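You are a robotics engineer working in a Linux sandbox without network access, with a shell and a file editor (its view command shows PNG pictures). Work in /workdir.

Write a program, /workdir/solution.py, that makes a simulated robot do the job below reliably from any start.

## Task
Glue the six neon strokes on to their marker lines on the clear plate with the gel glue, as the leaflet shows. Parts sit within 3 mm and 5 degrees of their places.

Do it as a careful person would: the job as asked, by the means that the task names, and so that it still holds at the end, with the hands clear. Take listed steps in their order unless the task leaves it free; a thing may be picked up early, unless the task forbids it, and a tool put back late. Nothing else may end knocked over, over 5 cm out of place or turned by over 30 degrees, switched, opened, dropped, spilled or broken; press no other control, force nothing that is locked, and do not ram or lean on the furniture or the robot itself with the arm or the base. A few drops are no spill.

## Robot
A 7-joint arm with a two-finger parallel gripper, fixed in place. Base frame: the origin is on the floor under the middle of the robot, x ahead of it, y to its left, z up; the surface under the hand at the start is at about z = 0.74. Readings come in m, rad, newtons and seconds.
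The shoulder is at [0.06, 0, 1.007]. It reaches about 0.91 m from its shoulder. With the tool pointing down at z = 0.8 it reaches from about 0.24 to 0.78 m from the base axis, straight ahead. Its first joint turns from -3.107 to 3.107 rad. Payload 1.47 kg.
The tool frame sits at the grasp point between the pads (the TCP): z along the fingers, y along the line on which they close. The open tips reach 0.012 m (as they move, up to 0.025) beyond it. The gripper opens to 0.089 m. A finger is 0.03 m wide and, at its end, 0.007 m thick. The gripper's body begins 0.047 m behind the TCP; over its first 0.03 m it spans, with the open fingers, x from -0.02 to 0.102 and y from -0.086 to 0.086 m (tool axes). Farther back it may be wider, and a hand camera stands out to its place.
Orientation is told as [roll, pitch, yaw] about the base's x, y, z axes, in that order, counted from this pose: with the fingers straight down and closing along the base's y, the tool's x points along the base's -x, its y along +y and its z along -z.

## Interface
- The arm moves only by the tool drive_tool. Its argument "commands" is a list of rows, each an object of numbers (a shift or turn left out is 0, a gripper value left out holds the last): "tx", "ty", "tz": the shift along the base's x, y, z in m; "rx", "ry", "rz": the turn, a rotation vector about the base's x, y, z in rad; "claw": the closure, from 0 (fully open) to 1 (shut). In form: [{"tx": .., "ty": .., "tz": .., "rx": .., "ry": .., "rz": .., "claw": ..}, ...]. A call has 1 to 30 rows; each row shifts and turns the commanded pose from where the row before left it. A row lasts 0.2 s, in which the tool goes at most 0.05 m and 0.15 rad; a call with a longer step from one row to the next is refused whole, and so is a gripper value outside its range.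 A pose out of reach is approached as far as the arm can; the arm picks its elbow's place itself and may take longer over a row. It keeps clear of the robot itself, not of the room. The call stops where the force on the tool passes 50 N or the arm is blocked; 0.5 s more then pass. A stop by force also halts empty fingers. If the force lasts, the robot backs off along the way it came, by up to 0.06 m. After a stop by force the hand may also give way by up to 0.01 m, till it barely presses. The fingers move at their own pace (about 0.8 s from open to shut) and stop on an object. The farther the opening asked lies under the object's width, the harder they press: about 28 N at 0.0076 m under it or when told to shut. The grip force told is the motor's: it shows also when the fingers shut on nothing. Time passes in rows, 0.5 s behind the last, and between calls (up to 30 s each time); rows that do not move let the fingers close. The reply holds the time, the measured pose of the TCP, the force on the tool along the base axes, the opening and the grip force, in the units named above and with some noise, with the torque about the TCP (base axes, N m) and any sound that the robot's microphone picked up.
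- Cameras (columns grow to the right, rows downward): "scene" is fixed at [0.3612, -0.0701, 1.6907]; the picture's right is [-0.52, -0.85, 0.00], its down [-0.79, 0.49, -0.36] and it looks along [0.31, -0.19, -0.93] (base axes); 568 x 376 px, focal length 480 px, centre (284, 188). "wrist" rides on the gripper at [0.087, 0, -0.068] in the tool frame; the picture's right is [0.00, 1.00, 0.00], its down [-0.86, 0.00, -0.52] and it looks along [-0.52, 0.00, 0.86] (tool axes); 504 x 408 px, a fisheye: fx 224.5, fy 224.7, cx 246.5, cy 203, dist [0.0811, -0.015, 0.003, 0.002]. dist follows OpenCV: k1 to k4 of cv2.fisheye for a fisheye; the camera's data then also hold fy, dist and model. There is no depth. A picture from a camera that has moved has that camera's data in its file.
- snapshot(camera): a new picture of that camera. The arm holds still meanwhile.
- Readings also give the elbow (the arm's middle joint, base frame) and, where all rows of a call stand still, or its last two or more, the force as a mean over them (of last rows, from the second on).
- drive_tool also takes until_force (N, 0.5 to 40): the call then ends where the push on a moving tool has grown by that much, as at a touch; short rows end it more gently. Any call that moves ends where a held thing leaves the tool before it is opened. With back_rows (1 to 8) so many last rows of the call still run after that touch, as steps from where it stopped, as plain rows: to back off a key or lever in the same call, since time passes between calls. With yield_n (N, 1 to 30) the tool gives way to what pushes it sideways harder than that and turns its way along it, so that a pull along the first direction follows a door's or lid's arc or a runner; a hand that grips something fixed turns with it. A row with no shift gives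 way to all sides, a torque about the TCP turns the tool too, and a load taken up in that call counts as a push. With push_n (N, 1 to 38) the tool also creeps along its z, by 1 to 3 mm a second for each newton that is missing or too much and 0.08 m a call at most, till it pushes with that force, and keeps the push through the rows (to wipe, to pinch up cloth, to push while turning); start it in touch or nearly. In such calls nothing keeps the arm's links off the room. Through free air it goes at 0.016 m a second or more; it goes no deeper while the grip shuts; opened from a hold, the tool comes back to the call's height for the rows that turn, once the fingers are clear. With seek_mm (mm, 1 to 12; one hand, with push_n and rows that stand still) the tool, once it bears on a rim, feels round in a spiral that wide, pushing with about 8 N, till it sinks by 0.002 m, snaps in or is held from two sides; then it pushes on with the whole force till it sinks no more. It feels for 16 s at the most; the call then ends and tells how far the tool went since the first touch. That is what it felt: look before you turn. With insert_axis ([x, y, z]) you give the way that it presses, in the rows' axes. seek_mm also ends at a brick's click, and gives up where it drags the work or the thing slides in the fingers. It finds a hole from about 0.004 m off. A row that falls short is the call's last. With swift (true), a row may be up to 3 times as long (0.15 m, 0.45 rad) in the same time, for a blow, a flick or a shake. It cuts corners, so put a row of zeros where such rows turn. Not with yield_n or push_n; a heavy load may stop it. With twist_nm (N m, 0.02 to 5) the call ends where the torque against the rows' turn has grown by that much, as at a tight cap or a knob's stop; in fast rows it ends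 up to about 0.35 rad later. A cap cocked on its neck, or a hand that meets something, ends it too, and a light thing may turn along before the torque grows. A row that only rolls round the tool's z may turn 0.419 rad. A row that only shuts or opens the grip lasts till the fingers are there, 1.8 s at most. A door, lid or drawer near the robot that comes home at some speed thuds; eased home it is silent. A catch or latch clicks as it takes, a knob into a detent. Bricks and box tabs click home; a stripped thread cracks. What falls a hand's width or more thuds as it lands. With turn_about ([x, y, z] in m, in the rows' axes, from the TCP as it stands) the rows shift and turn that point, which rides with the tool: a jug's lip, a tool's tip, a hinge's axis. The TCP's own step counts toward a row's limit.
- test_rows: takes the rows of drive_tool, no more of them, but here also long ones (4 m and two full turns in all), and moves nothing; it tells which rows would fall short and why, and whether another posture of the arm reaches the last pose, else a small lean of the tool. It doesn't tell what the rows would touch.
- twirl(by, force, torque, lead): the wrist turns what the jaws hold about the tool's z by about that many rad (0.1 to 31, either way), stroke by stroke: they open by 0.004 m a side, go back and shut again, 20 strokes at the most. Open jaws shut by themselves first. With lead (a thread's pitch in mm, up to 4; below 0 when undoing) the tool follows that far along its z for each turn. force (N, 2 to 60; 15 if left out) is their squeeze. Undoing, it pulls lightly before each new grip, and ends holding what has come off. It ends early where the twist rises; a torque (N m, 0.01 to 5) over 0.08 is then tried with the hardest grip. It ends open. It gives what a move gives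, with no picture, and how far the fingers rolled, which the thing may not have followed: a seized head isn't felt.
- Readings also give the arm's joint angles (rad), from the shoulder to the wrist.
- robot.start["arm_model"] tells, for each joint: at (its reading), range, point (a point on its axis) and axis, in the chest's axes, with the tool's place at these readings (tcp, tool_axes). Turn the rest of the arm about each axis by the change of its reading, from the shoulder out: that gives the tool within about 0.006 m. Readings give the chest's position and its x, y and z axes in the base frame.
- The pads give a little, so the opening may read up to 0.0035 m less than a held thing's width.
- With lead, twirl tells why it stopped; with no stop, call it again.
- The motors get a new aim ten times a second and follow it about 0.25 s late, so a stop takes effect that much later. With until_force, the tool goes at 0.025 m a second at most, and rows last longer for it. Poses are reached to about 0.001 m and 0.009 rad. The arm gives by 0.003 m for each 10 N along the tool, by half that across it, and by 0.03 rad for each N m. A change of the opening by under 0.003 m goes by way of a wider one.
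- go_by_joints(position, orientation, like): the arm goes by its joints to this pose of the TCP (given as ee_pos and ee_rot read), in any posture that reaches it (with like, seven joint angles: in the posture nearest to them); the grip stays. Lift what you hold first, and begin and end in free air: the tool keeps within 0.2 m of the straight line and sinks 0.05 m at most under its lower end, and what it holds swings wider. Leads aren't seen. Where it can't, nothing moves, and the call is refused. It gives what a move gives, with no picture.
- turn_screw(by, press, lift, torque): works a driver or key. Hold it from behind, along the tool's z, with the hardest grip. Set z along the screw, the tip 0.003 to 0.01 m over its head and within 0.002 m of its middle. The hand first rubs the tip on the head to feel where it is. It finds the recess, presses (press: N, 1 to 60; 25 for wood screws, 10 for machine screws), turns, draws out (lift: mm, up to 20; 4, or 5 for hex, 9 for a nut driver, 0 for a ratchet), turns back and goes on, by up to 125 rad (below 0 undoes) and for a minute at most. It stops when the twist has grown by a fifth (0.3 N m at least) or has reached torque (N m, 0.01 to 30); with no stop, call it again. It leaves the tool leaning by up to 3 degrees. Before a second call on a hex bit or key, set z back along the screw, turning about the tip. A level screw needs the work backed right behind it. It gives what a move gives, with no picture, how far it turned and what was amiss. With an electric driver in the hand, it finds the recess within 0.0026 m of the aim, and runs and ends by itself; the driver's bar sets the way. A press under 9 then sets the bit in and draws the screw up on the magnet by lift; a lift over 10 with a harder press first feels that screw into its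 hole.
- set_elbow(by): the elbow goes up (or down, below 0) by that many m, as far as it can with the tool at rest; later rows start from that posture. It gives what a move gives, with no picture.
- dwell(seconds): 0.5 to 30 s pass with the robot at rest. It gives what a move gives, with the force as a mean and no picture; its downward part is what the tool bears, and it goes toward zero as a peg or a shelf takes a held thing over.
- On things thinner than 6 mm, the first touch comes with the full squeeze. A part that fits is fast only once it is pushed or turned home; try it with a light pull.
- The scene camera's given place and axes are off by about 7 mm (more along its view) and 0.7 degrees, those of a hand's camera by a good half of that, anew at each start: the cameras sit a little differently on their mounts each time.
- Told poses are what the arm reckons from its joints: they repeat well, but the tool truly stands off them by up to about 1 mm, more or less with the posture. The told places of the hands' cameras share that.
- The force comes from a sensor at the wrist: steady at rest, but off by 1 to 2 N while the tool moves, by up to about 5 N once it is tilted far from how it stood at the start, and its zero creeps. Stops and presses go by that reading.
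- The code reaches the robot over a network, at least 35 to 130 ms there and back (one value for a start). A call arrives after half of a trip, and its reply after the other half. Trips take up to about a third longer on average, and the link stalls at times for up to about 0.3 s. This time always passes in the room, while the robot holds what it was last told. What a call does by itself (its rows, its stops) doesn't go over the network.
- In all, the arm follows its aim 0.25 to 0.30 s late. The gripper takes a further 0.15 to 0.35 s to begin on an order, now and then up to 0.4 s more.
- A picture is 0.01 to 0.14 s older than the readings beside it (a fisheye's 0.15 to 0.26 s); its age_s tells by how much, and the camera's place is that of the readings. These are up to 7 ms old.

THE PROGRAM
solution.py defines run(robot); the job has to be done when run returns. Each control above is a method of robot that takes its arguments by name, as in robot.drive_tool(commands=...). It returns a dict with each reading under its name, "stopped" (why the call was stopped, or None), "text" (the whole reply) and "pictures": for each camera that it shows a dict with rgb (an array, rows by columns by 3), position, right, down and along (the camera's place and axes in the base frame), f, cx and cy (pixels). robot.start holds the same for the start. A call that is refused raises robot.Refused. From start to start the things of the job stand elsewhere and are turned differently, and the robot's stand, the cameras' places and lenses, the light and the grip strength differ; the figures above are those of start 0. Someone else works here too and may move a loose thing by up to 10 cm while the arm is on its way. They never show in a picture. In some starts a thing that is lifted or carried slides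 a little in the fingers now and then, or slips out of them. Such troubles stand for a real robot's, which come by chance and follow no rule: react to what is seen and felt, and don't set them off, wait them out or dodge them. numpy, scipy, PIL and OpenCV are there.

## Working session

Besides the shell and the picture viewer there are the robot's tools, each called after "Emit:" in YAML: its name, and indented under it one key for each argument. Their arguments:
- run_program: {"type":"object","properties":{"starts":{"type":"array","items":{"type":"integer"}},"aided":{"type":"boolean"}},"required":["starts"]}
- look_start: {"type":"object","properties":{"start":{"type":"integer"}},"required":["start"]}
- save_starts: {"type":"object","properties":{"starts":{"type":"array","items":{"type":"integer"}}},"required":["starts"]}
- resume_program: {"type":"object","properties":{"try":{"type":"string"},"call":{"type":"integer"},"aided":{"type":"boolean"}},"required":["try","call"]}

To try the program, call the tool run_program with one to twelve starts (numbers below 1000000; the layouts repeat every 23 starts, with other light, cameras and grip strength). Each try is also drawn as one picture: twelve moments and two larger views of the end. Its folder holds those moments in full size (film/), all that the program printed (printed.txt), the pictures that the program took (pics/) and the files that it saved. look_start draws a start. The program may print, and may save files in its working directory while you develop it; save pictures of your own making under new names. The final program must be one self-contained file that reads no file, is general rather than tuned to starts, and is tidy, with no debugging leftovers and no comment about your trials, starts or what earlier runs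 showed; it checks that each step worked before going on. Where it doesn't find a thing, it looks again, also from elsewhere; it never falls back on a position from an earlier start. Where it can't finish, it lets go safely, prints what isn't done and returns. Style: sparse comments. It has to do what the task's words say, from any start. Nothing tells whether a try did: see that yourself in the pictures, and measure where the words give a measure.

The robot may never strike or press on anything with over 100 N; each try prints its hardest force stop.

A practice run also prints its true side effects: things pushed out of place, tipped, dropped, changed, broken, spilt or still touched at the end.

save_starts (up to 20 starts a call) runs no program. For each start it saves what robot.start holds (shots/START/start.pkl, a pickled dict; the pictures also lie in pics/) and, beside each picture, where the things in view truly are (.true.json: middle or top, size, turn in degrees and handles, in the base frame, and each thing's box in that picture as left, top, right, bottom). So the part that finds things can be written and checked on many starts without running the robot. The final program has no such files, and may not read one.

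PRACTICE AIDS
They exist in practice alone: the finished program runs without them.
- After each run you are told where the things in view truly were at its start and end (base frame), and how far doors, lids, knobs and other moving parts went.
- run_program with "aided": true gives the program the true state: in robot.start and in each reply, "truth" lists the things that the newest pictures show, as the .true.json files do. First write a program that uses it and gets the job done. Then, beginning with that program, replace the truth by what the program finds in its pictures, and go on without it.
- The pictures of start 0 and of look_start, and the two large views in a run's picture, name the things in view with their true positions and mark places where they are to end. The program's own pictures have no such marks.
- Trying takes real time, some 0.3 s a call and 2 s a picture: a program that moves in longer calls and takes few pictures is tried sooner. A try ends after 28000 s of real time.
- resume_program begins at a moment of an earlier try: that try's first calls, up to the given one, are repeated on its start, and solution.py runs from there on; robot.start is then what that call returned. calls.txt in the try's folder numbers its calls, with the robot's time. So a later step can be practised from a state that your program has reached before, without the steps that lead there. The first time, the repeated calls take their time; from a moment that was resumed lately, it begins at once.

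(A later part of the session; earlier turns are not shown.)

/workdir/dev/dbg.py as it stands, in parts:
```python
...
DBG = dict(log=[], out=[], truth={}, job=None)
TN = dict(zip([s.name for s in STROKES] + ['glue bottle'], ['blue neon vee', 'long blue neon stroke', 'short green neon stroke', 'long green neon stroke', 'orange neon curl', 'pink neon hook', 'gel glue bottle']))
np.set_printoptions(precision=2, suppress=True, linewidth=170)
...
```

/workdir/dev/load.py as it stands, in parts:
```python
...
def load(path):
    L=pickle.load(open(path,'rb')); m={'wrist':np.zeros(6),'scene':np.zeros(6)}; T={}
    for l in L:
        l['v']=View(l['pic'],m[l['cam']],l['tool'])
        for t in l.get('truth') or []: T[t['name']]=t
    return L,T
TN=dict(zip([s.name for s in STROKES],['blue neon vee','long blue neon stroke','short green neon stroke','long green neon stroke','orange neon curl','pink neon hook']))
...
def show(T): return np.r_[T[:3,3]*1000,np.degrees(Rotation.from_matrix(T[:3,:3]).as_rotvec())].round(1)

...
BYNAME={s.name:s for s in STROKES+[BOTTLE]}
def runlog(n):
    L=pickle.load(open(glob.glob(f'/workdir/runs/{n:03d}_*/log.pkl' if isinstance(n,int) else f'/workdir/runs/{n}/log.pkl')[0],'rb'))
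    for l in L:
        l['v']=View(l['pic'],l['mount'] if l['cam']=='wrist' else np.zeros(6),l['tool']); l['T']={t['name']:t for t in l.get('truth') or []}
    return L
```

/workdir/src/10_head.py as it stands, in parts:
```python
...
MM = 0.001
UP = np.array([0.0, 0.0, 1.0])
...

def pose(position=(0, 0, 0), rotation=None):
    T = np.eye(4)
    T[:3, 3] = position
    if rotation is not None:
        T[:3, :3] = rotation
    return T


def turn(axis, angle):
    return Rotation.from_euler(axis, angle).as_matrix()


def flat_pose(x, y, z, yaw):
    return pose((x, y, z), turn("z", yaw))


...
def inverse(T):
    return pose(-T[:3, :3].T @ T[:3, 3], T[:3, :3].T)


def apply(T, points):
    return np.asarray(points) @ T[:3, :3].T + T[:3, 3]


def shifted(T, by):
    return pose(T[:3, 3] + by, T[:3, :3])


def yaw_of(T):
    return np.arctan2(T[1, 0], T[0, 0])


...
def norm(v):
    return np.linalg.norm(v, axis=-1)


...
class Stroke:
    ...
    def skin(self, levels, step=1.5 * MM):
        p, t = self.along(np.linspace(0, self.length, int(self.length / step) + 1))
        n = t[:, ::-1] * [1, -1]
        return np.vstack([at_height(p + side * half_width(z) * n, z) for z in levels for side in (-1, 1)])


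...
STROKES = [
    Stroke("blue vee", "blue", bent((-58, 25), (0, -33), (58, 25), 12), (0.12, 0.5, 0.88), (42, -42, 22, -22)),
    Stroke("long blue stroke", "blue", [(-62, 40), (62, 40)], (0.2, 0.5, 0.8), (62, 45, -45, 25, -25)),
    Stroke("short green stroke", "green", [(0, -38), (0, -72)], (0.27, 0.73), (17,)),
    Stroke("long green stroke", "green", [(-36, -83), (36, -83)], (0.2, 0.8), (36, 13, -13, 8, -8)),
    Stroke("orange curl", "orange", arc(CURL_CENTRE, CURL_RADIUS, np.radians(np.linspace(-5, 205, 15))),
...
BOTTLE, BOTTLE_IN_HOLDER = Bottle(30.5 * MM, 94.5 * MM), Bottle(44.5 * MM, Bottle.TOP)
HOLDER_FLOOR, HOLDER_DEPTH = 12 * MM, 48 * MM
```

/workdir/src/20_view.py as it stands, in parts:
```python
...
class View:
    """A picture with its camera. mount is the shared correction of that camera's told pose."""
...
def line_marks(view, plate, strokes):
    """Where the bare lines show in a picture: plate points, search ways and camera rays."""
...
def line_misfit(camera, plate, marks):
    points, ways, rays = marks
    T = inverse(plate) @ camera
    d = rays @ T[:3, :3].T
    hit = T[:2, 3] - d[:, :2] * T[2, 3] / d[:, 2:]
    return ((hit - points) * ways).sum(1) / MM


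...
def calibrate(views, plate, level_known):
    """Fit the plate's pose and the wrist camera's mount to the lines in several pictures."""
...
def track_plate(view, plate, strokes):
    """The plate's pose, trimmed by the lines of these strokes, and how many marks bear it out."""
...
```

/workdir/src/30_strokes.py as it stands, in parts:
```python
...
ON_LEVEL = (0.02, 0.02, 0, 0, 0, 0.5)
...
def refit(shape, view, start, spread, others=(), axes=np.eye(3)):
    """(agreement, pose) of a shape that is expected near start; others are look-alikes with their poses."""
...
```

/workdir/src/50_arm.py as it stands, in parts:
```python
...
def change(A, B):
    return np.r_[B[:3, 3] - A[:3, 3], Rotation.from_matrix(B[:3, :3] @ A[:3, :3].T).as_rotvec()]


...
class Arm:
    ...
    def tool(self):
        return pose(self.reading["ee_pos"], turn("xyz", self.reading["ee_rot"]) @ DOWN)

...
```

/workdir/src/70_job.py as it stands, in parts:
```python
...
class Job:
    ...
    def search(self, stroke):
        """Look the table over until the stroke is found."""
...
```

```bash
cd /workdir; cat > dev/t22.py <<'E'
exec(open('/workdir/dev/load.py').read())
import os,re,sys
def centre(s,T):
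    k=s.skin([0.0])[:,:2]; return apply(T,np.r_[(k.min(0)+k.max(0))/2,.008])
A=[]
for d in sorted(glob.glob(sys.argv[1] if len(sys.argv)>1 else 'runs/02[12]_*')):
    L=runlog(os.path.basename(d)); lines=[l.split() for l in open(d+'/out.txt')]
    for i,w in enumerate(lines):
        if w[2]=='====': s=[s for s in STROKES if s.name==' '.join(w[3:])][0]
        if w[2]=='glue': ph=int(w[1][1:])
        if w[2]=='off':
            h,l=L[ph],L[int(w[1][1:])]; v=h['v']; a=yaw_of(v.tool); R=turn('z',-a)
            t,p=h['T'].get(TN[s.name]),h['T'].get('marked clear plate'); t2,p2=l['T'].get(TN[s.name]),l['T'].get('marked clear plate')
            if not(t and p and t2 and p2): continue
            S=v.tool@l['in_hand']; S0=v.tool@h['in_hand']
            tp=lambda p:flat_pose(*p['centre'][:2],.747,np.radians(p['yaw']))
            f=lambda x:(R@x*1000)
            e_hand=f(centre(s,S)-t['centre']); e_hand0=f(centre(s,S0)-t['centre'])
            e_plate=f(centre(s,l['plate']@s.home)-centre(s,tp(p)@s.home))
            e_down=f(centre(s,l['tool']@l['in_hand'])-centre(s,l['plate']@s.home))
            tot=f(t2['centre']-centre(s,tp(p2)@s.home))
            others=[(BYNAME[n],T) for n,T in h['strokes'].items() if n!=s.name]
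            sc,T=refit(s,v,S0,(.005,.005,0,0,0,.03),others); e_fit=f(centre(s,T)-t['centre'])
            lean=np.degrees(np.arccos(-v.tool[2,2]))
            A.append(np.r_[tot[:2],e_hand0,e_plate[:2],e_down[:2],e_fit[:2]])
            print(os.path.basename(d)[4:].ljust(8),s.name[:9].ljust(9),f'{lean:3.0f}','tot',tot[:2].round(1),'hand',e_hand0.round(1),'adopt' if norm(e_hand-e_hand0)>.01 else '','plate',e_plate[:2].round(1),'down',e_down[:2].round(1),'fit',e_fit[:2].round(1),'pm',f(np.array(p2['centre'])-p['centre'])[:2].round(0))
A=np.array(A); print(A.mean(0)); print(A.std(0))
print('rel fit',(A[:,5:7]-A[:,9:11]).mean(0),(A[:,5:7]-A[:,9:11]).std(0),'rel grasp',(A[:,5:7]-A[:,2:4]).mean(0),(A[:,5:7]-A[:,2:4]).std(0))
E
python3 dev/t22.py | sed 's/  */ /g'
```

```text
start10 blue vee 0 tot [-1.4 1.4] hand [ 0.6 -0.7 -1.4] plate [-1. 0.9] down [-0.1 0.6] fit [-1.3 0.7] pm [0. 0.]
start10 long blue 0 tot [1. 1.] hand [ 0.4 -0.6 -0.9] plate [0.7 1. ] down [0.4 0.1] fit [0.4 0.4] pm [0. 0.]
start10 short gre 0 tot [-1. 1.] hand [-0.3 0.6 -1.6] plate [-0.5 0.9] down [ 0.1 -0.1] fit [-2.4 1.8] pm [0. 0.]
start10 long gree 0 tot [-1. -1.] hand [ 0.3 0.5 -1.1] plate [-0.7 -0.6] down [ 0. -0.4] fit [-0.4 -0.3] pm [0. 0.]
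start10 orange cu 0 tot [ 0.6 -0.1] hand [ 0.2 -0.5 -1. ] plate [ 0.4 -0.4] down [-0.4 0.2] fit [ 0.2 -0.9] pm [0. 0.]
start10 pink hook 0 tot [1.6 0.8] hand [-0.3 -0.1 -0.5] plate [0.9 0.8] down [-0.5 -0.3] fit [-0.3 3.3] pm [-1. -1.]
start2 blue vee 0 tot [-0.7 -0.7] hand [ 1.2 -0.3 -1.8] plate [ 0.4 -0.4] down [ 0.1 -0.3] fit [-0.3 -0.5] pm [0. 0.]
start2 long blue 0 tot [ 1. -1.] hand [-0.4 0.9 -1.2] plate [ 0.5 -0.1] down [-0. 0.3] fit [ 0.2 -0. ] pm [-0. 1.]
start2 short gre 0 tot [0. 0.] hand [ 0.1 0.9 -1.1] plate [-0.6 0.3] down [-0.4 -0.1] fit [0.1 1.3] pm [-1. -0.]
start2 long gree 0 tot [2. 1.] hand [-1.7 -0.7 -1.3] plate [-0.1 -0.2] down [0.4 0.2] fit [-0.9 0.4] pm [0. 0.]
start2 orange cu 0 tot [ 3.5 -0.7] hand [-2.8 0.3 -1.7] plate [0.4 0.5] down [ 0.7 -0.1] fit [-0.9 0.2] pm [0. 0.]
start2 pink hook 0 tot [ 1.4 -1.2] hand [-1.2 0.5 -1.5] plate [ 0.2 -1. ] down [ 0.2 -0.2] fit [ 0.4 -0.3] pm [0. 0.]
start4 blue vee 0 tot [0.7 0.7] hand [-1.3 -0.4 -0.5] plate [-0.5 1. ] down [0.2 0.2] fit [-1.8 0.5] pm [0. 0.]
start5 blue vee 0 tot [ 2.1 -0.7] hand [-0.4 0.4 3. ] plate [ 0.4 -0.4] down [-1.4 0. ] fit [ 2.1 -0.6] pm [-1. -0.]
start5 long blue 0 tot [ 1. -0.] hand [-0.5 0.5 -0.6] plate [ 0.4 -0.5] down [-0. 0.1] fit [ 0.1 -0.5] pm [0. 0.]
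start5 short gre 0 tot [-1. 0.] hand [-1.9 -0.2 -0.8] plate [-1.5 -0.4] down [-0.8 -0.1] fit [-1.8 -0.4] pm [0. 0.]
start5 long gree 34 tot [1. 0.] hand [-1.2 -0.4 -1.3] plate [-0.9 0.7] down [ 0.6 -0.6] fit [0.1 0.6] pm [0. 0.]
start5 orange cu 0 tot [ 1.4 -1.3] hand [-2.2 0. -1.1] plate [-0.9 -1.9] down [-0.1 0.3] fit [-1.4 -0.5] pm [0. 0.]
start5 pink hook 0 tot [-0.3 1. ] hand [-1.3 -0.2 0.2] plate [-0.3 1.1] down [-0.2 0.3] fit [-0. 0.7] pm [0. 1.]
start6 blue vee 0 tot [2.1 0.7] hand [-1.6 1.1 -0.2] plate [0.9 1.7] down [-0.4 0.5] fit [-0.6 2.2] pm [0. 0.]
start6 long blue 0 tot [0. 0.] hand [ 0.8 -0.1 0.2] plate [1.7 0.4] down [-0.4 -0.3] fit [1.6 1.2] pm [0. 0.]
start6 short gre 0 tot [-0. 1.] hand [-2. -0.2 -1.6] plate [-1.2 1.6] down [-0.2 -0.4] fit [-1.2 1. ] pm [0. 0.]
start6 long gree 9 tot [-1. -2.] hand [-1. -0.4 -0. ] plate [-1.2 -2. ] down [-0.5 -0.2] fit [-1.1 -0.4] pm [0. 0.]
start6 orange cu 0 tot [1. 1.8] hand [-1.1 0.4 -1.1] plate [-0.3 1.6] down [0.1 0.4] fit [-0.7 1.6] pm [0. 0.]
start6 pink hook 0 tot [-0.4 0. ] hand [ 1.5 0.5 -1.3] plate [0.7 0.9] down [-0.5 0.1] fit [1.7 1.5] pm [0. 0.]
start7 blue vee 0 tot [ 1.4 -1.4] hand [-0.1 0.3 -0.8] plate [ 0.7 -0.9] down [ 0. -0.3] fit [-0.5 -0.7] pm [0. 0.]
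start7 long blue 0 tot [3. 1.] hand [-1.5 0.5 -0.9] plate [1.4 0.7] down [0.2 0.1] fit [0.1 1.1] pm [0. 0.]
start7 short gre 0 tot [-0. 0.] hand [-1.4 -0.1 -0.6] plate [-1.6 0.6] down [ 0.3 -0. ] fit [-2.2 0. ] pm [0. 0.]
start7 long gree 0 tot [4. 1.] hand [-2.6 -0.4 -0.8] plate [1. 1.3] down [0. 0.2] fit [1.5 0.5] pm [0. 0.]
start7 orange cu 0 tot [ 0.6 -0.1] hand [-0.6 0.8 -1. ] plate [ 1. -0.] down [0.1 0.4] fit [ 0.1 -0.1] pm [0. 0.]
start7 pink hook 0 tot [-1.1 3.2] hand [ 1. 0.3 -1.1] plate [0.2 1.5] down [-0.7 0.1] fit [-0.2 1. ] pm [-0. -1.]
start8 blue vee 0 tot [1.4 0. ] hand [-1.1 -0.2 -0.8] plate [ 0.7 -0. ] down [-0.5 0.2] fit [ 0.7 -0.5] pm [0. 0.]
start8 long blue 0 tot [0. 0.] hand [-0.3 0.2 -0.7] plate [-0.7 -0.8] down [0.4 0.7] fit [ 0.4 -1.2] pm [0. 0.]
start11 blue vee 0 tot [ 0.7 -0.7] hand [-1.1 0.6 -0.7] plate [-1.1 -0. ] down [0.6 0. ] fit [-2.3 1.4] pm [0. 0.]
start12 blue vee 0 tot [-0. 0.] hand [ 0.1 0.3 -0. ] adopt plate [-2.5 -0.1] down [0. 0.2] fit [-3.3 -0.1] pm [0. 0.]
start12 long blue 0 tot [ 1. -1.] hand [ 0.2 -0. 0.4] plate [ 1.3 -1.6] down [ 0.4 -0.2] fit [ 0.6 -0.5] pm [0. 0.]
start12 short gre 0 tot [-0. 2.] hand [ 0.7 0.1 -0.8] plate [1.6 1.5] down [-0.9 0.8] fit [0.7 0.6] pm [0. 0.]
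start12 long gree 9 tot [-0. 2.] hand [-0.7 0.3 -0.1] plate [-1. 0.9] down [-0.2 0.4] fit [-2.2 1.6] pm [ 0. -1.]
start12 orange cu 0 tot [-0. -2.1] hand [-0.7 -0.1 -0.7] plate [-1.9 -0.8] down [ 0.4 -0.6] fit [-3.3 -1.2] pm [-1. 0.]
start12 pink hook 9 tot [-0.6 -0.9] hand [ 0.1 -0.3 -0.2] plate [ 0.5 -1. ] down [-1. 0.4] fit [ 0. -0.6] pm [0. 1.]
start13 blue vee 0 tot [3.6 0.7] hand [-0.8 -0.5 -0.7] plate [ 3. -0.] down [ 0.6 -0.1] fit [1.5 0.3] pm [0. 0.]
start13 long blue 0 tot [ 1. -1.] hand [ 0.9 -0. -0.4] plate [ 1.3 -1.4] down [0.6 0.2] fit [ 1.2 -0.6] pm [0. 0.]
start13 short gre 8 tot [2. 1.] hand [-0.3 -0.5 -0.8] plate [1.6 0.7] down [ 0.1 -0.2] fit [1. 0.8] pm [0. 0.]
start13 long gree 0 tot [0. 1.] hand [-1.3 0.5 -0.8] plate [-0.7 1.6] down [-0.8 0.3] fit [-1.5 1.2] pm [0. 0.]
start13 orange cu 0 tot [ 1.2 -1.3] hand [-2.6 1. -0.5] plate [-1.5 -0.8] down [ 0.2 -0.2] fit [-2.2 -0.2] pm [0. 0.]
start13 pink hook 0 tot [ 1.4 -1.3] hand [ 0.2 -0.5 -0.5] plate [ 1. -2.3] down [-0. 0.] fit [ 0.6 -0.6] pm [0. 0.]
start15 blue vee 0 tot [0.7 0.7] hand [-1.6 0.4 -0.6] plate [-1.2 0.6] down [-0.2 -0.4] fit [-2. 1.] pm [0. 0.]
start15 long blue 0 tot [ 0. -1.] hand [-0.5 0.2 -1. ] plate [ 0.3 -1.1] down [ 0.1 -0.5] fit [-0.7 -0.8] pm [0. 0.]
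start15 short gre 0 tot [-1. -1.] hand [-2.3 -0. -1.2] plate [-2.3 -1.1] down [-0.2 -0.1] fit [-3. -0.3] pm [0. 0.]
start15 long gree 0 tot [-0. 2.] hand [-0.5 -0.5 -1. ] plate [-1.1 1.7] down [0.5 0.1] fit [-1.6 0.9] pm [0. 0.]
start15 orange cu 1 tot [0.6 0.9] hand [ 2. 0.5 -1.8] plate [1.5 1.3] down [0.8 0.2] fit [-0.2 0.8] pm [0. 0.]
start8 blue vee 0 tot [ 2.8 -1.4] hand [-0.6 0.4 -0.2] plate [ 0.8 -0.5] down [ 0.7 -0.9] fit [ 0.5 -0.2] pm [0. 0.]
start8 long blue 1 tot [1. 0.] hand [ 0.4 -0.1 0.5] plate [ 0.4 -0.8] down [0.4 0.6] fit [ 0.9 -1.2] pm [0. 0.]
start8 short gre 0 tot [1. 1.] hand [-1.7 -0.2 -0.4] plate [-0.4 -0. ] down [0. 0.5] fit [-1.7 -0.2] pm [0. 0.]
start8 long gree 0 tot [ 1. -2.] hand [-0.9 -0.2 -0.9] plate [ 0.9 -1.9] down [ 0.2 -0.7] fit [ 0. -1.] pm [ 0. -1.]
start8 orange cu 8 tot [ 0.4 -0.1] hand [-0.9 0.2 -0.1] plate [ 0.5 -0.1] down [0.1 0. ] fit [0.5 0.2] pm [0. 0.]
start8 pink hook 0 tot [ 2.4 -0.4] hand [-1.5 -0. -0.7] plate [ 0.2 -0.5] down [ 0.5 -0. ] fit [-0.6 -0.2] pm [0. 0.]
[ 0.74 0.05 -0.63 0.08 -0.71 0.03 0.04 -0. 0.02 -0.44 0.25]
[1.22 1.13 1.05 0.44 0.72 1.11 1.05 0.46 0.35 1.28 0.93]
rel fit [ 0.47 -0.21] [0.73 0.7 ] rel grasp [ 0.66 -0.05] [1.22 1.09]
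```

```bash
cd /workdir; cat > dev/t23.py <<'E'
exec(open('/workdir/dev/load.py').read())
np.set_printoptions(precision=3)
L=runlog('022_start12'); C0=None
A=[]
for l in L:
    if l['cam']!='wrist': continue
    C=inverse(l['tool'])@l['v'].told
    if C0 is None: C0=C; print(l['pic']['position'],l['pic']['right'],l['pic']['down'],l['pic']['along'],{k:v for k,v in l['pic'].items() if k!='rgb'})
    d=change(C0,C); A.append(d*1000)
A=np.array(A); print(A.std(0),np.abs(A-A.mean(0)).max(0)); print(show(C0))
E
python3 dev/t23.py; cat runs/022_start12/calls.txt | sed -n 1,30p | cut -c1-200
```

```text
[ 0.434 -0.277  1.064] [0.283 0.959 0.001] [ 0.821 -0.243  0.517] [ 0.496 -0.145 -0.856] {'position': array([ 0.434, -0.277,  1.064]), 'right': array([0.283, 0.959, 0.001]), 'down': array([ 0.821, -0.243,  0.517]), 'along': array([ 0.496, -0.145, -0.856]), 'f': 224.5, 'cx': 246.5, 'cy': 203.0, 'fy': 224.7, 'dist': array([ 0.081, -0.015,  0.003,  0.002]), 'model': 'fisheye', 'age_s': 0.17}
[0.656 0.775 0.217 1.185 1.077 0.686] [1.534 1.772 0.58  3.002 2.426 1.596]
[ 86.3   1.2 -67.2 -24.5 -24.4  87.7]
1 7.1 s go_by_joints
2 9.5 s drive_tool
3 9.5 s snapshot
4 12.5 s drive_tool
5 12.5 s snapshot
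6 14.5 s drive_tool
7 14.6 s snapshot
8 17.2 s drive_tool
9 17.2 s snapshot
10 19.6 s drive_tool
11 19.6 s snapshot
12 22.2 s drive_tool
13 22.2 s snapshot
14 24.8 s drive_tool
15 24.9 s snapshot
16 29.7 s drive_tool
17 29.7 s snapshot
18 33.5 s drive_tool
19 33.5 s snapshot
20 37.3 s drive_tool
21 37.4 s snapshot
22 39.4 s drive_tool
23 41.4 s drive_tool
24 42.4 s dwell
25 43.8 s drive_tool
26 48.0 s dwell
27 50.2 s drive_tool
28 53.1 s go_by_joints
29 53.2 s test_rows
30 56.1 s drive_tool
```

```bash
cd /workdir; cat > dev/t23.py <<'E'
exec(open('/workdir/dev/load.py').read())
import sys
L=runlog(sys.argv[1]); C0=None
for i,l in enumerate(L):
    if l['cam']!='wrist': continue
    C=inverse(l['tool'])@l['v'].told
    if C0 is None: C0=C
    d=change(C0,C)
    print(i,(C[:3,3]*1000).round(1),(d[3:]*1000).round(1),'base',(l['tool'][:3,:3]@(C[:3,3]-[.087,0,-.068])*1000).round(1),'tool',(l['tool'][:3,3]*1000).round(0),'yaw',round(np.degrees(yaw_of(l['tool'])-np.pi))%360,l['held'] or '')
E
python3 dev/t23.py 022_start12 | sed 's/  */ /g'
```

```text
0 [ 86.3 1.2 -67.2] [0. 0. 0.] base [ 1. 1. -0.8] tool [ 516. -302. 997.] yaw 344 
1 [ 85.6 0.6 -67.2] [-0.1 -0.7 -1.2] base [ 1.1 1.1 -0.8] tool [515. 58. 997.] yaw 24 
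2 [ 85.8 0.3 -66.8] [ 0.5 0.5 -0.2] base [ 1.1 1.1 -0.7] tool [656. 148. 967.] yaw 31 
3 [ 86. 0.8 -66.8] [-0.1 0.7 0.5] base [ 1.2 0.9 -0.8] tool [ 656. -132. 967.] yaw 5 
4 [ 86.4 1.2 -67. ] [-0.1 0.3 1. ] base [ 1.2 0.9 -0.8] tool [ 635. -391. 967.] yaw 343 
5 [ 86. 0.9 -66.6] [1. 0.6 1.1] base [ 1.3 1.1 -0.9] tool [ 656. -141. 867.] yaw 10 
6 [ 85.5 0.7 -67. ] [ 0.5 0.3 -0.5] base [ 1.1 1. -1.3] tool [ 706. -122. 838.] yaw 12 
7 [ 85.4 -0.8 -67.2] [ 2.2 2. -0.8] base [ 0.4 1.7 -0.8] tool [ 676. -111. 837.] yaw 104 
8 [ 87.1 -1.3 -67.2] [ 2.6 2.1 -0.4] base [ 0.2 1.3 -0.8] tool [ 656. -132. 857.] yaw 177 
9 [ 87.5 0. -67.3] [ 0.7 2.8 -0.4] base [ 0.2 0.5 -0.7] tool [ 686. -152. 837.] yaw 250 
10 [ 87.4 -0.6 -67. ] [ 1.7 1.7 -0.8] base [ 0. 0.7 -1. ] tool [682. 110. 829.] yaw 210 
11 [ 87. 0.9 -67.4] [-0.1 1.5 0.7] base [ 0.8 0.5 -0.6] tool [ 767. -307. 890.] yaw 318 
12 [ 86.6 1.2 -67.5] [-0.4 0.7 0. ] base [ 1. 0.9 -0.3] tool [684. -85. 860.] yaw 335 glue bottle
13 [ 87.1 1. -67.1] [0.2 0.8 0.2] base [ 0.7 0.7 -0.8] tool [ 670. -129. 880.] yaw 330 glue bottle
14 [ 86.7 1. -67.7] [-0.8 1.6 -0.4] base [ 1. 0.4 -0.2] tool [ 786. -325. 894.] yaw 319 glue bottle
15 [ 87.4 -0.5 -67.1] [ 2.3 3.1 -0.3] base [ 0.1 0.6 -0.9] tool [680. 109. 830.] yaw 210 
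16 [ 85. 0.2 -67.1] [ 0.4 -0.4 0.2] base [ 1.2 1.5 -0.9] tool [ 668. -101. 817.] yaw 45 blue vee
17 [ 85.4 0.2 -67.3] [ 0.8 -0.6 -0.6] base [ 1. 1.2 -0.8] tool [ 666. -102. 778.] yaw 45 
18 [ 86.9 0.9 -67.4] [-0.7 1.4 -0.5] base [ 0.8 0.4 -0.6] tool [ 463. -124. 830.] yaw 304 
19 [ 87. 0.7 -67.7] [-0. 1.5 0.8] base [ 0.6 0.5 -0.3] tool [ 767. -307. 889.] yaw 318 
20 [ 87.1 0.6 -67.5] [ 0.9 -0.1 -0.9] base [ 0.4 0.5 -0.4] tool [712. -89. 861.] yaw 335 glue bottle
21 [ 86.6 1.3 -67.1] [0.9 1. 1. ] base [ 1.2 0.8 -0.6] tool [ 711. -127. 881.] yaw 332 glue bottle
22 [ 86.8 1.1 -67.3] [0.5 1. 0.6] base [ 1.1 0.5 -0.5] tool [ 787. -326. 896.] yaw 319 glue bottle
23 [ 86.8 1.3 -67.5] [-1. 1.6 0.3] base [ 1.2 0.5 -0.5] tool [ 462. -125. 829.] yaw 304 
24 [ 87.3 0.7 -67.2] [-0.1 3.6 1. ] base [ 0.7 0.3 -0.8] tool [ 712. -126. 816.] yaw 270 long blue stroke
25 [ 87.6 0.5 -67.3] [1.1 2.8 0.4] base [ 0.5 0.6 -0.7] tool [ 712. -128. 777.] yaw 270 
26 [ 86.9 -1.2 -67. ] [ 2.1 1.3 -0.6] base [-0.1 1.2 -1. ] tool [ 464. -197. 830.] yaw 178 
27 [ 87. 1.1 -67.3] [-0.5 1.6 0.3] base [ 1. 0.7 -0.6] tool [ 767. -308. 890.] yaw 318 
28 [ 87. 0.8 -67.4] [-0. 0.9 0.6] base [ 0.6 0.5 -0.5] tool [ 625. -129. 861.] yaw 330 glue bottle
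29 [ 86.4 1. -67.1] [0.6 2. 0.2] base [ 1.3 0.4 -0.5] tool [ 616. -130. 881.] yaw 329 glue bottle
30 [ 86.8 1.1 -67.3] [ 0.3 2.7 -0.1] base [ 1.1 0.5 -0.5] tool [ 787. -326. 896.] yaw 319 glue bottle
31 [ 87.2 -1. -67.1] [ 3.2 2.3 -1.5] base [ 0.2 1. -0.9] tool [ 463. -197. 830.] yaw 179 
32 [ 86.8 -0.9 -67.1] [ 2. 3. -0.6] base [-0.2 0.9 -0.9] tool [ 616. -129. 816.] yaw 180 short green stroke
33 [ 87.4 -1. -67. ] [2. 1. 0.2] base [ 0.4 1. -1. ] tool [ 615. -128. 776.] yaw 180 
34 [ 86.9 -0.9 -67.2] [ 3.8 3.1 -0.9] base [-0.1 0.9 -0.8] tool [ 658. -432. 830.] yaw 183 
35 [ 87. 1.1 -67.4] [1.2 0. 0.5] base [ 1. 0.7 -0.5] tool [ 767. -308. 889.] yaw 318 
36 [ 86.8 1.3 -67.1] [0.2 0.9 0.9] base [ 1.1 0.9 -0.7] tool [ 589. -108. 861.] yaw 331 glue bottle
37 [ 86.9 0.9 -67.4] [-0.7 1.5 -0.3] base [ 0.7 0.6 -0.5] tool [ 589. -129. 881.] yaw 329 glue bottle
38 [ 86.9 1.1 -67.4] [0.4 0.9 1.4] base [ 1. 0.6 -0.5] tool [ 786. -325. 896.] yaw 319 glue bottle
39 [ 85.9 0.8 -67.2] [-1. 0.4 -0.4] base [ 1.1 0.9 -0.6] tool [ 656. -431. 832.] yaw 3 
40 [ 85.8 -0.7 -67.2] [ 2.3 0.3 -0.1] base [ 0.7 1.3 -0.6] tool [ 589. -157. 818.] yaw 90 long green stroke
41 [ 85.8 -0.2 -66.8] [2.8 0.4 1.1] base [ 0.2 1.3 -1. ] tool [ 589. -156. 778.] yaw 90 
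42 [ 86.6 -0.9 -67.3] [ 3.6 0.9 -0.4] base [ 0. 0.9 -0.7] tool [500. 77. 826.] yaw 153 
43 [ 86.3 1.3 -67.1] [ 0.6 -0.1 0.7] base [ 1.1 1.2 -0.5] tool [ 760. -322. 888.] yaw 353 
44 [ 86.3 0.7 -67. ] [0.5 0.7 0.6] base [ 0.9 0.9 -0.6] tool [738. -84. 859.] yaw 10 glue bottle
45 [ 86.5 1.1 -66.7] [ 0.7 -0.5 -0.8] base [ 0.8 1.2 -0.9] tool [735. -68. 880.] yaw 12 glue bottle
46 [ 86.5 0.9 -67.1] [-0.7 0.9 1.2] base [ 1. 0.8 -0.5] tool [ 786. -325. 894.] yaw 353 glue bottle
47 [ 86.5 -1. -67.3] [3.7 1.8 0.2] base [ 0. 1.1 -0.7] tool [498. 76. 826.] yaw 152 
48 [ 85.6 1. -67.4] [ 1.1 0.5 -0.9] base [ 1.2 1.3 -0.6] tool [728. -69. 812.] yaw 12 orange curl
49 [ 85.9 1. -67.4] [ 0.9 1.1 -0.5] base [ 0.8 1.2 -0.6] tool [728. -69. 773.] yaw 12 
50 [ 85.4 0.3 -67.3] [-0.1 -1. -0.8] base [ 0.8 1.3 -0.9] tool [ 593. -426. 830.] yaw 47 
51 [ 86.4 1.2 -67.2] [0.1 0. 1.2] base [ 1. 1.1 -0.5] tool [ 761. -322. 889.] yaw 354 
52 [ 86.1 0.4 -67.3] [ 0.3 0.2 -0.5] base [ 1.1 0.5 -0.2] tool [ 739. -151. 860.] yaw 5 glue bottle
53 [ 86.2 1.1 -67.1] [-0.2 0.6 0.2] base [ 1. 1.1 -0.5] tool [ 747. -166. 881.] yaw 4 glue bottle
54 [ 86.2 0.9 -66.9] [0.1 0.6 0.7] base [ 1.3 0.8 -0.7] tool [ 786. -325. 896.] yaw 353 glue bottle
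55 [ 87.8 -0.2 -67.5] [2.1 3.3 0.1] base [ 0.4 0.7 -0.6] tool [ 593. -424. 832.] yaw 227 
56 [ 87.7 0.6 -67.3] [0.6 2.2 0.3] base [ 0.5 0.6 -0.8] tool [ 754. -178. 819.] yaw 279 pink hook
57 [ 87.6 0.6 -67.4] [0.7 2.2 0.3] base [ 0.5 0.6 -0.6] tool [ 753. -179. 778.] yaw 279 
```

```bash
cd /workdir; cat > dev/t24.py <<'E'
exec(open('/workdir/dev/load.py').read())
import os,sys,re
for d in sorted(glob.glob('runs/02[12]_*')):
    L=runlog(os.path.basename(d)); level=float(re.search(r'level ([\d.]+)',open(d+'/out.txt').read())[1])
    W=[l for l in L if l['cam']=='wrist']
    Cs=np.array([(l['tool'][:3,:3]@((inverse(l['tool'])@l['v'].told)[:3,3]-[.0865,0,-.068])) for l in W])*1000
    p=[l['T']['marked clear plate'] for l in W if 'marked clear plate' in l['T']][0]
    print(os.path.basename(d),'offset',Cs.mean(0),Cs.std(0),'level',level)
    for mode in ('told','tool'):
        m=W[10]['mount'].copy(); V=[View(l['pic'],m,l['tool']) for l in W[:10]]
        if mode=='tool':
            M=inverse(V[0].tool)@V[0].told; M[:3,3]=[.087,0,-.068]
            for v in V: v.told=v.tool@M
        for known in (False,True):
            P=W[10]['plate'].copy(); P[2,3]=level
            P=calibrate(V,P,known); r=np.concatenate([line_misfit(v.camera,P,line_marks(v,P,STROKES)) for v in V])
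            print('   ',mode,known,'rms',np.sqrt(np.mean(np.clip(r,-.8,.8)**2)).round(3),'plate err',((P[:3,3]-np.r_[p['centre'][:2],.747])*1000).round(2),'mount',(m*1000).round(1))
E
python3 dev/t24.py | sed 's/  */ /g'
```

```text
021_start10 offset [ 0.95 -0.21 -0.63] [0.21 0.2 0.21] level 0.7461
 told False rms 0.277 plate err [ 1.06 -0.72 -0.79] mount [ 2.8 2.7 5.5 -4.2 4.4 7.6]
 told True rms 0.278 plate err [ 1.06 -0.72 -0.9 ] mount [ 2.8 2.7 5.6 -4.1 4.4 7.6]
 tool False rms 0.303 plate err [ 0.06 -0.05 -0.07] mount [ 3.3 3.2 5.8 -1.3 4.4 7. ]
 tool True rms 0.317 plate err [ 0.1 -0.05 -0.9 ] mount [ 3.3 2.9 6.4 -0.6 4.2 6.8]
021_start11 offset [-0.83 -1.04 -0.92] [0.17 0.2 0.26] level 0.7462
 told False rms 0.278 plate err [-0.9 -0.57 -1.58] mount [ 4.2 1.6 7.3 -6. 2.2 -3. ]
 told True rms 0.292 plate err [-0.94 -0.56 -0.8 ] mount [ 4.2 1.9 6.7 -6.8 2.3 -2.8]
 tool False rms 0.289 plate err [ 0.07 0.5 -1.36] mount [ 4.3 1.8 8.2 -7.2 2.4 -3.5]
 tool True rms 0.298 plate err [ 0.05 0.5 -0.8 ] mount [ 4.3 2.1 7.8 -7.5 2.4 -3.5]
021_start2 offset [ 1.04 -0.19 -0.7 ] [0.19 0.21 0.22] level 0.7455
 told False rms 0.306 plate err [ 0.44 0.73 -2.33] mount [ 4. 0. 2. -4.1 -2.6 -3.5]
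 told True rms 0.331 plate err [ 0.4 0.72 -1.5 ] mount [ 3.9 0.4 1.4 -4.7 -2.3 -3.6]
 tool False rms 0.297 plate err [-0.35 0.81 -1.79] mount [ 3.7 0.3 2.4 -6.2 -1.8 -4.3]
 tool True rms 0.301 plate err [-0.36 0.81 -1.5 ] mount [ 3.7 0.4 2.2 -6.4 -1.7 -4.3]
021_start4 offset [-1.02 0.33 -0.79] [0.14 0.16 0.16] level 0.7464
 told False rms 0.251 plate err [-1.29 0.67 -1.96] mount [-2.7 -1.6 -3.3 -9.5 2.9 2.9]
 told True rms 0.3 plate err [-1.34 0.65 -0.61] mount [ -2.7 -1.1 -4.3 -10.6 2.8 3.1]
 tool False rms 0.269 plate err [-0.04 0.3 -1.58] mount [-2.8 -1.1 -2.6 -8.7 3.3 4.1]
 tool True rms 0.293 plate err [-0.07 0.28 -0.61] mount [-2.8 -0.7 -3.4 -9.4 3.3 4.3]
021_start5 offset [-0.87 -0.05 -0.63] [0.19 0.24 0.18] level 0.7464
 told False rms 0.237 plate err [-0.56 0.33 -0.42] mount [ 2.1 2.8 -1. -6.7 2. -3. ]
 told True rms 0.238 plate err [-0.55 0.33 -0.6 ] mount [ 2.1 2.7 -0.8 -6.6 1.9 -3. ]
 tool False rms 0.297 plate err [ 0.37 0.07 -0.67] mount [ 1.6 2.5 -0. -7.5 2.6 -2.4]
 tool True rms 0.297 plate err [ 0.37 0.07 -0.6 ] mount [ 1.6 2.6 -0.1 -7.5 2.6 -2.4]
021_start6 offset [-0.44 0.97 -0.71] [0.22 0.19 0.26] level 0.7466
 told False rms 0.295 plate err [-0.85 1.37 -2.06] mount [ 0.7 -4.7 -2.7 -7. 1.7 0.2]
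 told True rms 0.347 plate err [-0.94 1.34 -0.42] mount [ 0.6 -4. -3.9 -8.1 2.1 0.4]
 tool False rms 0.366 plate err [-0.34 0.39 -1.55] mount [ 0.8 -4.3 -2.4 -4.4 1.7 -0.1]
 tool True rms 0.376 plate err [-0.36 0.37 -0.4 ] mount [ 0.8 -4. -3.3 -6.1 1.8 0.3]
021_start7 offset [ 1.27 -0.14 -0.8 ] [0.16 0.19 0.19] level 0.7461
 told False rms 0.246 plate err [ 1.27 -0. -1.76] mount [-2.6 -1.5 1.1 -0.8 7.1 0. ]
 told True rms 0.269 plate err [ 1.21 0. -0.9 ] mount [-2.6 -1.1 0.4 -1.1 7. 0.1]
 tool False rms 0.252 plate err [ 0.19 0.23 -0.89] mount [-2.5 -1.3 1.4 -0.7 7.1 0.8]
 tool True rms 0.252 plate err [ 0.19 0.23 -0.9 ] mount [-2.5 -1.3 1.4 -0.7 7.1 0.8]
021_start8 offset [-1.37 -0.26 -0.95] [0.16 0.19 0.19] level 0.7464
 told False rms 0.229 plate err [-1.05 -0.37 -0.61] mount [ 0.6 3. 4.1 -3.1 -0.6 3.5]
 told True rms 0.229 plate err [-1.05 -0.37 -0.6 ] mount [ 0.6 3.1 4.1 -3.1 -0.6 3.5]
 tool False rms 0.209 plate err [ 0.22 0.08 -0.11] mount [ 0.5 3.4 4.8 -1.9 0.1 3.5]
 tool True rms 0.218 plate err [ 0.24 0.08 -0.6 ] mount [ 0.5 3.2 5.2 -1.6 0.1 3.5]
022_start11 offset [-0.9 -0.99 -0.84] [0.2 0.18 0.14] level 0.7462
 told False rms 0.274 plate err [-1.01 -0.57 -1.45] mount [ 4.3 1.7 7.1 -6. 2. -2.6]
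 told True rms 0.284 plate err [-1.04 -0.57 -0.8 ] mount [ 4.3 1.9 6.6 -6.6 2. -2.5]
 tool False rms 0.271 plate err [-0.1 0.57 -1.47] mount [ 4.2 2. 8.2 -5.8 1.6 -2.3]
 tool True rms 0.283 plate err [-0.12 0.56 -0.8 ] mount [ 4.2 2.3 7.6 -6.5 1.6 -2.2]
022_start12 offset [ 0.57 0.94 -0.78] [0.19 0.16 0.17] level 0.7465
 told False rms 0.246 plate err [ 1.3 1.34 -1.14] mount [ 1.7 -0.6 7.3 1.4 -0.6 -4. ]
 told True rms 0.261 plate err [ 1.27 1.34 -0.5 ] mount [ 1.7 -0.3 6.9 1.1 -0.5 -3.9]
 tool False rms 0.338 plate err [ 0.57 0.16 -0.5 ] mount [ 1.4 -0.5 7.7 1.2 -0.7 -3.6]
 tool True rms 0.338 plate err [ 0.57 0.16 -0.5 ] mount [ 1.3 -0.5 7.7 1.2 -0.7 -3.6]
022_start13 offset [ 0.36 1.08 -0.77] [0.16 0.21 0.18] level 0.7466
 told False rms 0.26 plate err [1.48 0.98 0.04] mount [ 2.6 -2.2 1. -3.7 -6.5 1.4]
 told True rms 0.267 plate err [ 1.5 0.98 -0.4 ] mount [ 2.6 -2.3 1.3 -3.2 -6.6 1.3]
 tool False rms 0.253 plate err [ 0.92 -0.41 -0.97] mount [ 2.7 -2.1 2.5 -1.5 -8.5 1.7]
 tool True rms 0.262 plate err [ 0.89 -0.41 -0.4 ] mount [ 2.7 -1.9 2.1 -1.9 -8.4 1.7]
022_start15 offset [-1.16 -0.4 -0.81] [0.17 0.21 0.22] level 0.7462
 told False rms 0.263 plate err [-1.24 -0.18 -1.44] mount [ 1.5 -0.9 2.7 -6.1 0.9 0.7]
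 told True rms 0.276 plate err [-1.27 -0.18 -0.8 ] mount [ 1.4 -0.6 2.2 -6.5 1. 0.7]
 tool False rms 0.268 plate err [-0.13 0.06 -0.73] mount [ 1.6 -0.3 2.9 -6. 1.3 -0.1]
 tool True rms 0.269 plate err [-0.13 0.06 -0.8 ] mount [ 1.6 -0.4 3. -6. 1.3 -0.1]
022_start4 offset [-0.99 0.28 -0.75] [0.11 0.16 0.16] level 0.7464
 told False rms 0.236 plate err [-1.25 0.8 -1.89] mount [-2.7 -1.6 -3.5 -9.8 2.5 2. ]
 told True rms 0.282 plate err [-1.3 0.79 -0.61] mount [ -2.7 -1.1 -4.5 -10.9 2.4 2.3]
 tool False rms 0.21 plate err [ 0.03 0.43 -1.29] mount [-2.8 -0.9 -3. -9.4 3.2 2.9]
 tool True rms 0.228 plate err [-0. 0.42 -0.6 ] mount [-2.8 -0.6 -3.5 -9.9 3.2 3. ]
022_start8 offset [-1.34 -0.17 -0.9 ] [0.18 0.21 0.24] level 0.7464
 told False rms 0.236 plate err [-1.07 -0.38 -0.91] mount [ 0.4 2.8 4.3 -3.4 -0. 3.5]
 told True rms 0.24 plate err [-1.08 -0.38 -0.6 ] mount [ 0.4 2.9 4.1 -3.7 -0. 3.5]
 tool False rms 0.296 plate err [ 0.26 0.11 -0.1 ] mount [ 0.7 3.4 4.8 -1. 0.6 2.4]
 tool True rms 0.296 plate err [ 0.28 0.1 -0.6 ] mount [ 0.7 3.2 5.2 -0.3 0.6 2.3]
```

```bash
cd /workdir; cat >> dev/load.py <<'E'
def recal(d,dz=0):
    import re
    L=runlog(d); level=float(re.search(r'level ([\d.]+)',open(f'/workdir/runs/{d}/out.txt').read())[1])+dz
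    W=[l for l in L if l['cam']=='wrist']; m=W[10]['mount'].copy(); M=inverse(W[0]['tool'])@W[0]['v'].told
    for l in W: l['v']=View(l['pic'],m,l['tool']); l['v'].told=l['tool']@M
    P=W[10]['plate'].copy(); P[2,3]=level
    return L,calibrate([l['v'] for l in W[:10]],P,True)
def centre(s,T):
    k=s.skin([0.0])[:,:2]; return apply(T,np.r_[(k.min(0)+k.max(0))/2,.008])
E
cat > dev/t25.py <<'E'
exec(open('/workdir/dev/load.py').read())
import os,re,sys,collections
R=collections.defaultdict(list); rise=float(sys.argv[1])*MM; dz=float(sys.argv[2])*MM
for d in sorted(glob.glob('runs/02[12]_*')):
    L,P=recal(os.path.basename(d),dz); lines=[l.split() for l in open(d+'/out.txt')]; table=P[2,3]-rise
    for i,w in enumerate(lines):
        l=L[int(w[1][1:])] if w[1][0]=='p' else None
        if l is None: continue
        v=l['v']; f=lambda x:turn('z',-yaw_of(v.tool))@x*1000
        if w[2]=='====': s=[s for s in STROKES if s.name==' '.join(w[3:])][0]; loose=STROKES[STROKES.index(s):]
        if w[2]=='over' and TN[s.name] in l['T']:
            S=l['strokes'][s.name].copy(); S[2,3]=table; others=[(BYNAME[n],T) for n,T in l['strokes'].items() if n!=s.name]
            sc,T=refit(s,v,S,ON_LEVEL,others)
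            if sc>.7: R['over',s.name].append(f(centre(s,T)-l['T'][TN[s.name]]['centre']))
        if w[2]=='holder':
            t=l['T']['gel glue bottle']; sc,T=refit(BOTTLE_IN_HOLDER,v,pose((*t['centre'][:2],table+HOLDER_FLOOR)),(.01,.01,0,0,0,0))
            if sc>.6: R['holder',''].append(f(T[:3,3]-t['centre']+[0,0,.0485]))
        if w[2]=='down':
            R['down',''].append([0,0,float(' '.join(w[3:]).replace('[',' ').split()[2])])
        if w[2]=='glue':
            t,p=l['T'].get(TN[s.name]),l['T'].get('marked clear plate')
            if not(t and p) or t['tilt']>2: continue
            tp=flat_pose(*p['centre'][:2],.747,np.radians(p['yaw'])); P2,n=track_plate(v,P,loose)
            ep=f(centre(s,P2@s.home)-centre(s,tp@s.home)); R['plate',s.name].append(np.r_[ep[:2],n]); R['plate0',''].append(f(centre(s,P@s.home)-centre(s,tp@s.home)))
            S0=shifted(v.tool@l['in_hand'],(7*MM-rise+dz)*UP); others=[(BYNAME[n],T) for n,T in l['strokes'].items() if n!=s.name]
            sc,T=refit(s,v,S0,(.005,.005,0,0,0,.03),others); e=f(centre(s,T)-t['centre']); R['fit',s.name].append(e); R['rel',s.name].append(ep-e)
for k in sorted(R):
    a=np.array(R[k]); print(k,len(a),a.mean(0),a.std(0),np.abs(a).max(0))
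for kind in ('over','plate','fit','rel'):
    a=np.vstack([R[k] for k in R if k[0]==kind]); print(kind,a.mean(0),a.std(0),np.abs(a).max(0))
E
python3 dev/t25.py 7 0 | sed 's/  */ /g'; python3 - <<'E'
import pickle
L=pickle.load(open('/workdir/runs/022_start12/log.pkl','rb')); print(L[-1]['truth'])
E
```

```text
('down', '') 61 [0. 0. 0.51] [0. 0. 0.79] [0. 0. 4.7]
('fit', 'blue vee') 11 [-1.02 0.13 -0.7 ] [0.57 0.59 0.5 ] [1.6 1.36 1.84]
('fit', 'long blue stroke') 11 [-0.05 0.22 -0.49] [0.45 0.46 0.56] [1.08 1.16 1.2 ]
('fit', 'long green stroke') 10 [-0.56 0.05 -0.92] [0.63 0.57 0.49] [1.63 1.22 1.7 ]
('fit', 'orange curl') 9 [-1.16 0.27 -1. ] [0.57 0.47 0.51] [1.93 1.13 1.8 ]
('fit', 'pink hook') 8 [-0.26 0.58 -0.72] [0.82 0.67 0.54] [1.3 1.99 1.54]
('fit', 'short green stroke') 9 [-0.84 0.16 -0.99] [0.6 0.65 0.4 ] [1.89 1.64 1.62]
('holder', '') 67 [ 0.13 -0.04 -0.22] [1.19 0.52 0.3 ] [2.94 1.19 1. ]
('over', 'blue vee') 32 [-0.87 -0. -0.72] [0.66 0.37 0.25] [2.11 1.02 1.5 ]
('over', 'long blue stroke') 29 [-0.38 0.18 -0.72] [0.48 0.54 0.27] [1.35 1.16 1.5 ]
('over', 'long green stroke') 21 [-0.53 -0.1 -0.74] [0.56 0.56 0.3 ] [1.38 1.11 1.5 ]
('over', 'orange curl') 21 [-0.36 0.13 -0.74] [0.51 0.47 0.3 ] [1.45 0.94 1.5 ]
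('over', 'pink hook') 17 [-0.7 0. -0.77] [0.64 0.76 0.38] [1.68 1.89 1.5 ]
('over', 'short green stroke') 21 [-0.26 -0.03 -0.7 ] [0.54 0.61 0.31] [1.09 1.05 1.5 ]
('plate', 'blue vee') 11 [ 0.02 -0.05 78.09] [0.71 0.32 6.17] [ 1.29 0.83 87. ]
('plate', 'long blue stroke') 11 [ 0.17 0.03 45. ] [ 0.57 0.52 11.01] [ 1.17 0.98 63. ]
('plate', 'long green stroke') 10 [-0.11 -0.36 15.2 ] [0.47 0.95 5.58] [ 1.05 2.1 26. ]
('plate', 'orange curl') 9 [-0.31 0.21 29.33] [0.44 0.85 4.85] [ 1.02 1.98 34. ]
('plate', 'pink hook') 8 [-0.16 -0.24 8.75] [0.42 0.68 2.73] [ 0.68 1.81 12. ]
('plate', 'short green stroke') 9 [-0.13 -0. 30.89] [0.83 0.49 7.25] [ 1.27 0.75 50. ]
('plate0', '') 58 [-0.04 0.02 -0.73] [0.55 0.58 0.32] [1.36 1.37 1.5 ]
('rel', 'blue vee') 11 [ 1.04 -0.18 -0.03] [0.6 0.53 0.3 ] [1.99 1.56 0.47]
('rel', 'long blue stroke') 11 [ 0.22 -0.19 -0.24] [0.63 0.53 0.41] [1.27 1.03 1.1 ]
('rel', 'long green stroke') 10 [ 0.45 -0.4 0.18] [0.83 0.92 0.42] [1.76 1.95 0.9 ]
('rel', 'orange curl') 9 [ 0.85 -0.06 0.27] [0.57 0.71 0.4 ] [1.97 1.77 1. ]
('rel', 'pink hook') 8 [ 0.1 -0.82 -0.01] [0.53 0.79 0.46] [0.93 2.42 0.88]
('rel', 'short green stroke') 9 [ 0.71 -0.17 0.26] [0.76 0.57 0.49] [2.05 1.05 1.22]
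over [-0.53 0.04 -0.73] [0.61 0.55 0.3 ] [2.11 1.89 1.5 ]
plate [-0.07 -0.07 36.52] [ 0.62 0.69 24.24] [ 1.29 2.1 87. ]
fit [-0.65 0.22 -0.79] [0.73 0.59 0.54] [1.93 1.99 1.84]
rel [ 0.57 -0.29 0.06] [0.74 0.72 0.45] [2.05 2.42 1.22]
[{'name': 'blue neon vee', 'centre': [0.669, -0.131, 0.755], 'size': [0.122, 0.06, 0.016], 'yaw': -90.0, 'tilt': 0, 'foot_top_z': [0.747, 0.763]}, {'name': 'long blue neon stroke', 'centre': [0.712, -0.129, 0.755], 'size': [0.124, 0.008, 0.016], 'yaw': -90.0, 'tilt': 0, 'foot_top_z': [0.747, 0.763]}, {'name': 'short green neon stroke', 'centre': [0.615, -0.128, 0.755], 'size': [0.008, 0.034, 0.016], 'yaw': -90.0, 'tilt': 1, 'foot_top_z': [0.747, 0.763]}, {'name': 'long green neon stroke', 'centre': [0.589, -0.129, 0.755], 'size': [0.072, 0.008, 0.016], 'yaw': -90.0, 'tilt': 0, 'foot_top_z': [0.747, 0.763]}, {'name': 'orange neon curl', 'centre': [0.73, -0.07, 0.755], 'size': [0.05, 0.035, 0.016], 'yaw': -90.0, 'tilt': 0, 'foot_top_z': [0.747, 0.763]}, {'name': 'pink neon hook', 'centre': [0.739, -0.168, 0.756], 'size': [0.058, 0.04, 0.016], 'yaw': -90.0, 'tilt': 1, 'foot_top_z': [0.747, 0.764]}, {'name': 'marked clear plate', 'centre': [0.67, -0.13, 0.745], 'size': [0.2, 0.21, 0.004], 'yaw': -90.0, 'tilt': 0, 'foot_top_z': [0.743, 0.747]}, {'name': 'gel glue bottle', 'centre': [0.785, -0.325, 0.8], 'size': [0.026, 0.026, 0.097], 'yaw': -87.0, 'tilt': 0, 'foot_top_z': [0.752, 0.849]}, {'name': 'cocktail sign leaflet', 'centre': [0.955, -0.2, 0.873], 'size': [0.42, 0.193, 0.265], 'yaw': -88.0, 'tilt': 0, 'foot_top_z': [0.74, 1.005]}, {'name': 'green neon reel', 'centre': [0.945, -0.575, 0.758], 'size': [0.156, 0.156, 0.036], 'yaw': -84.0, 'tilt': 0, 'foot_top_z': [0.74, 0.776]}]
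```

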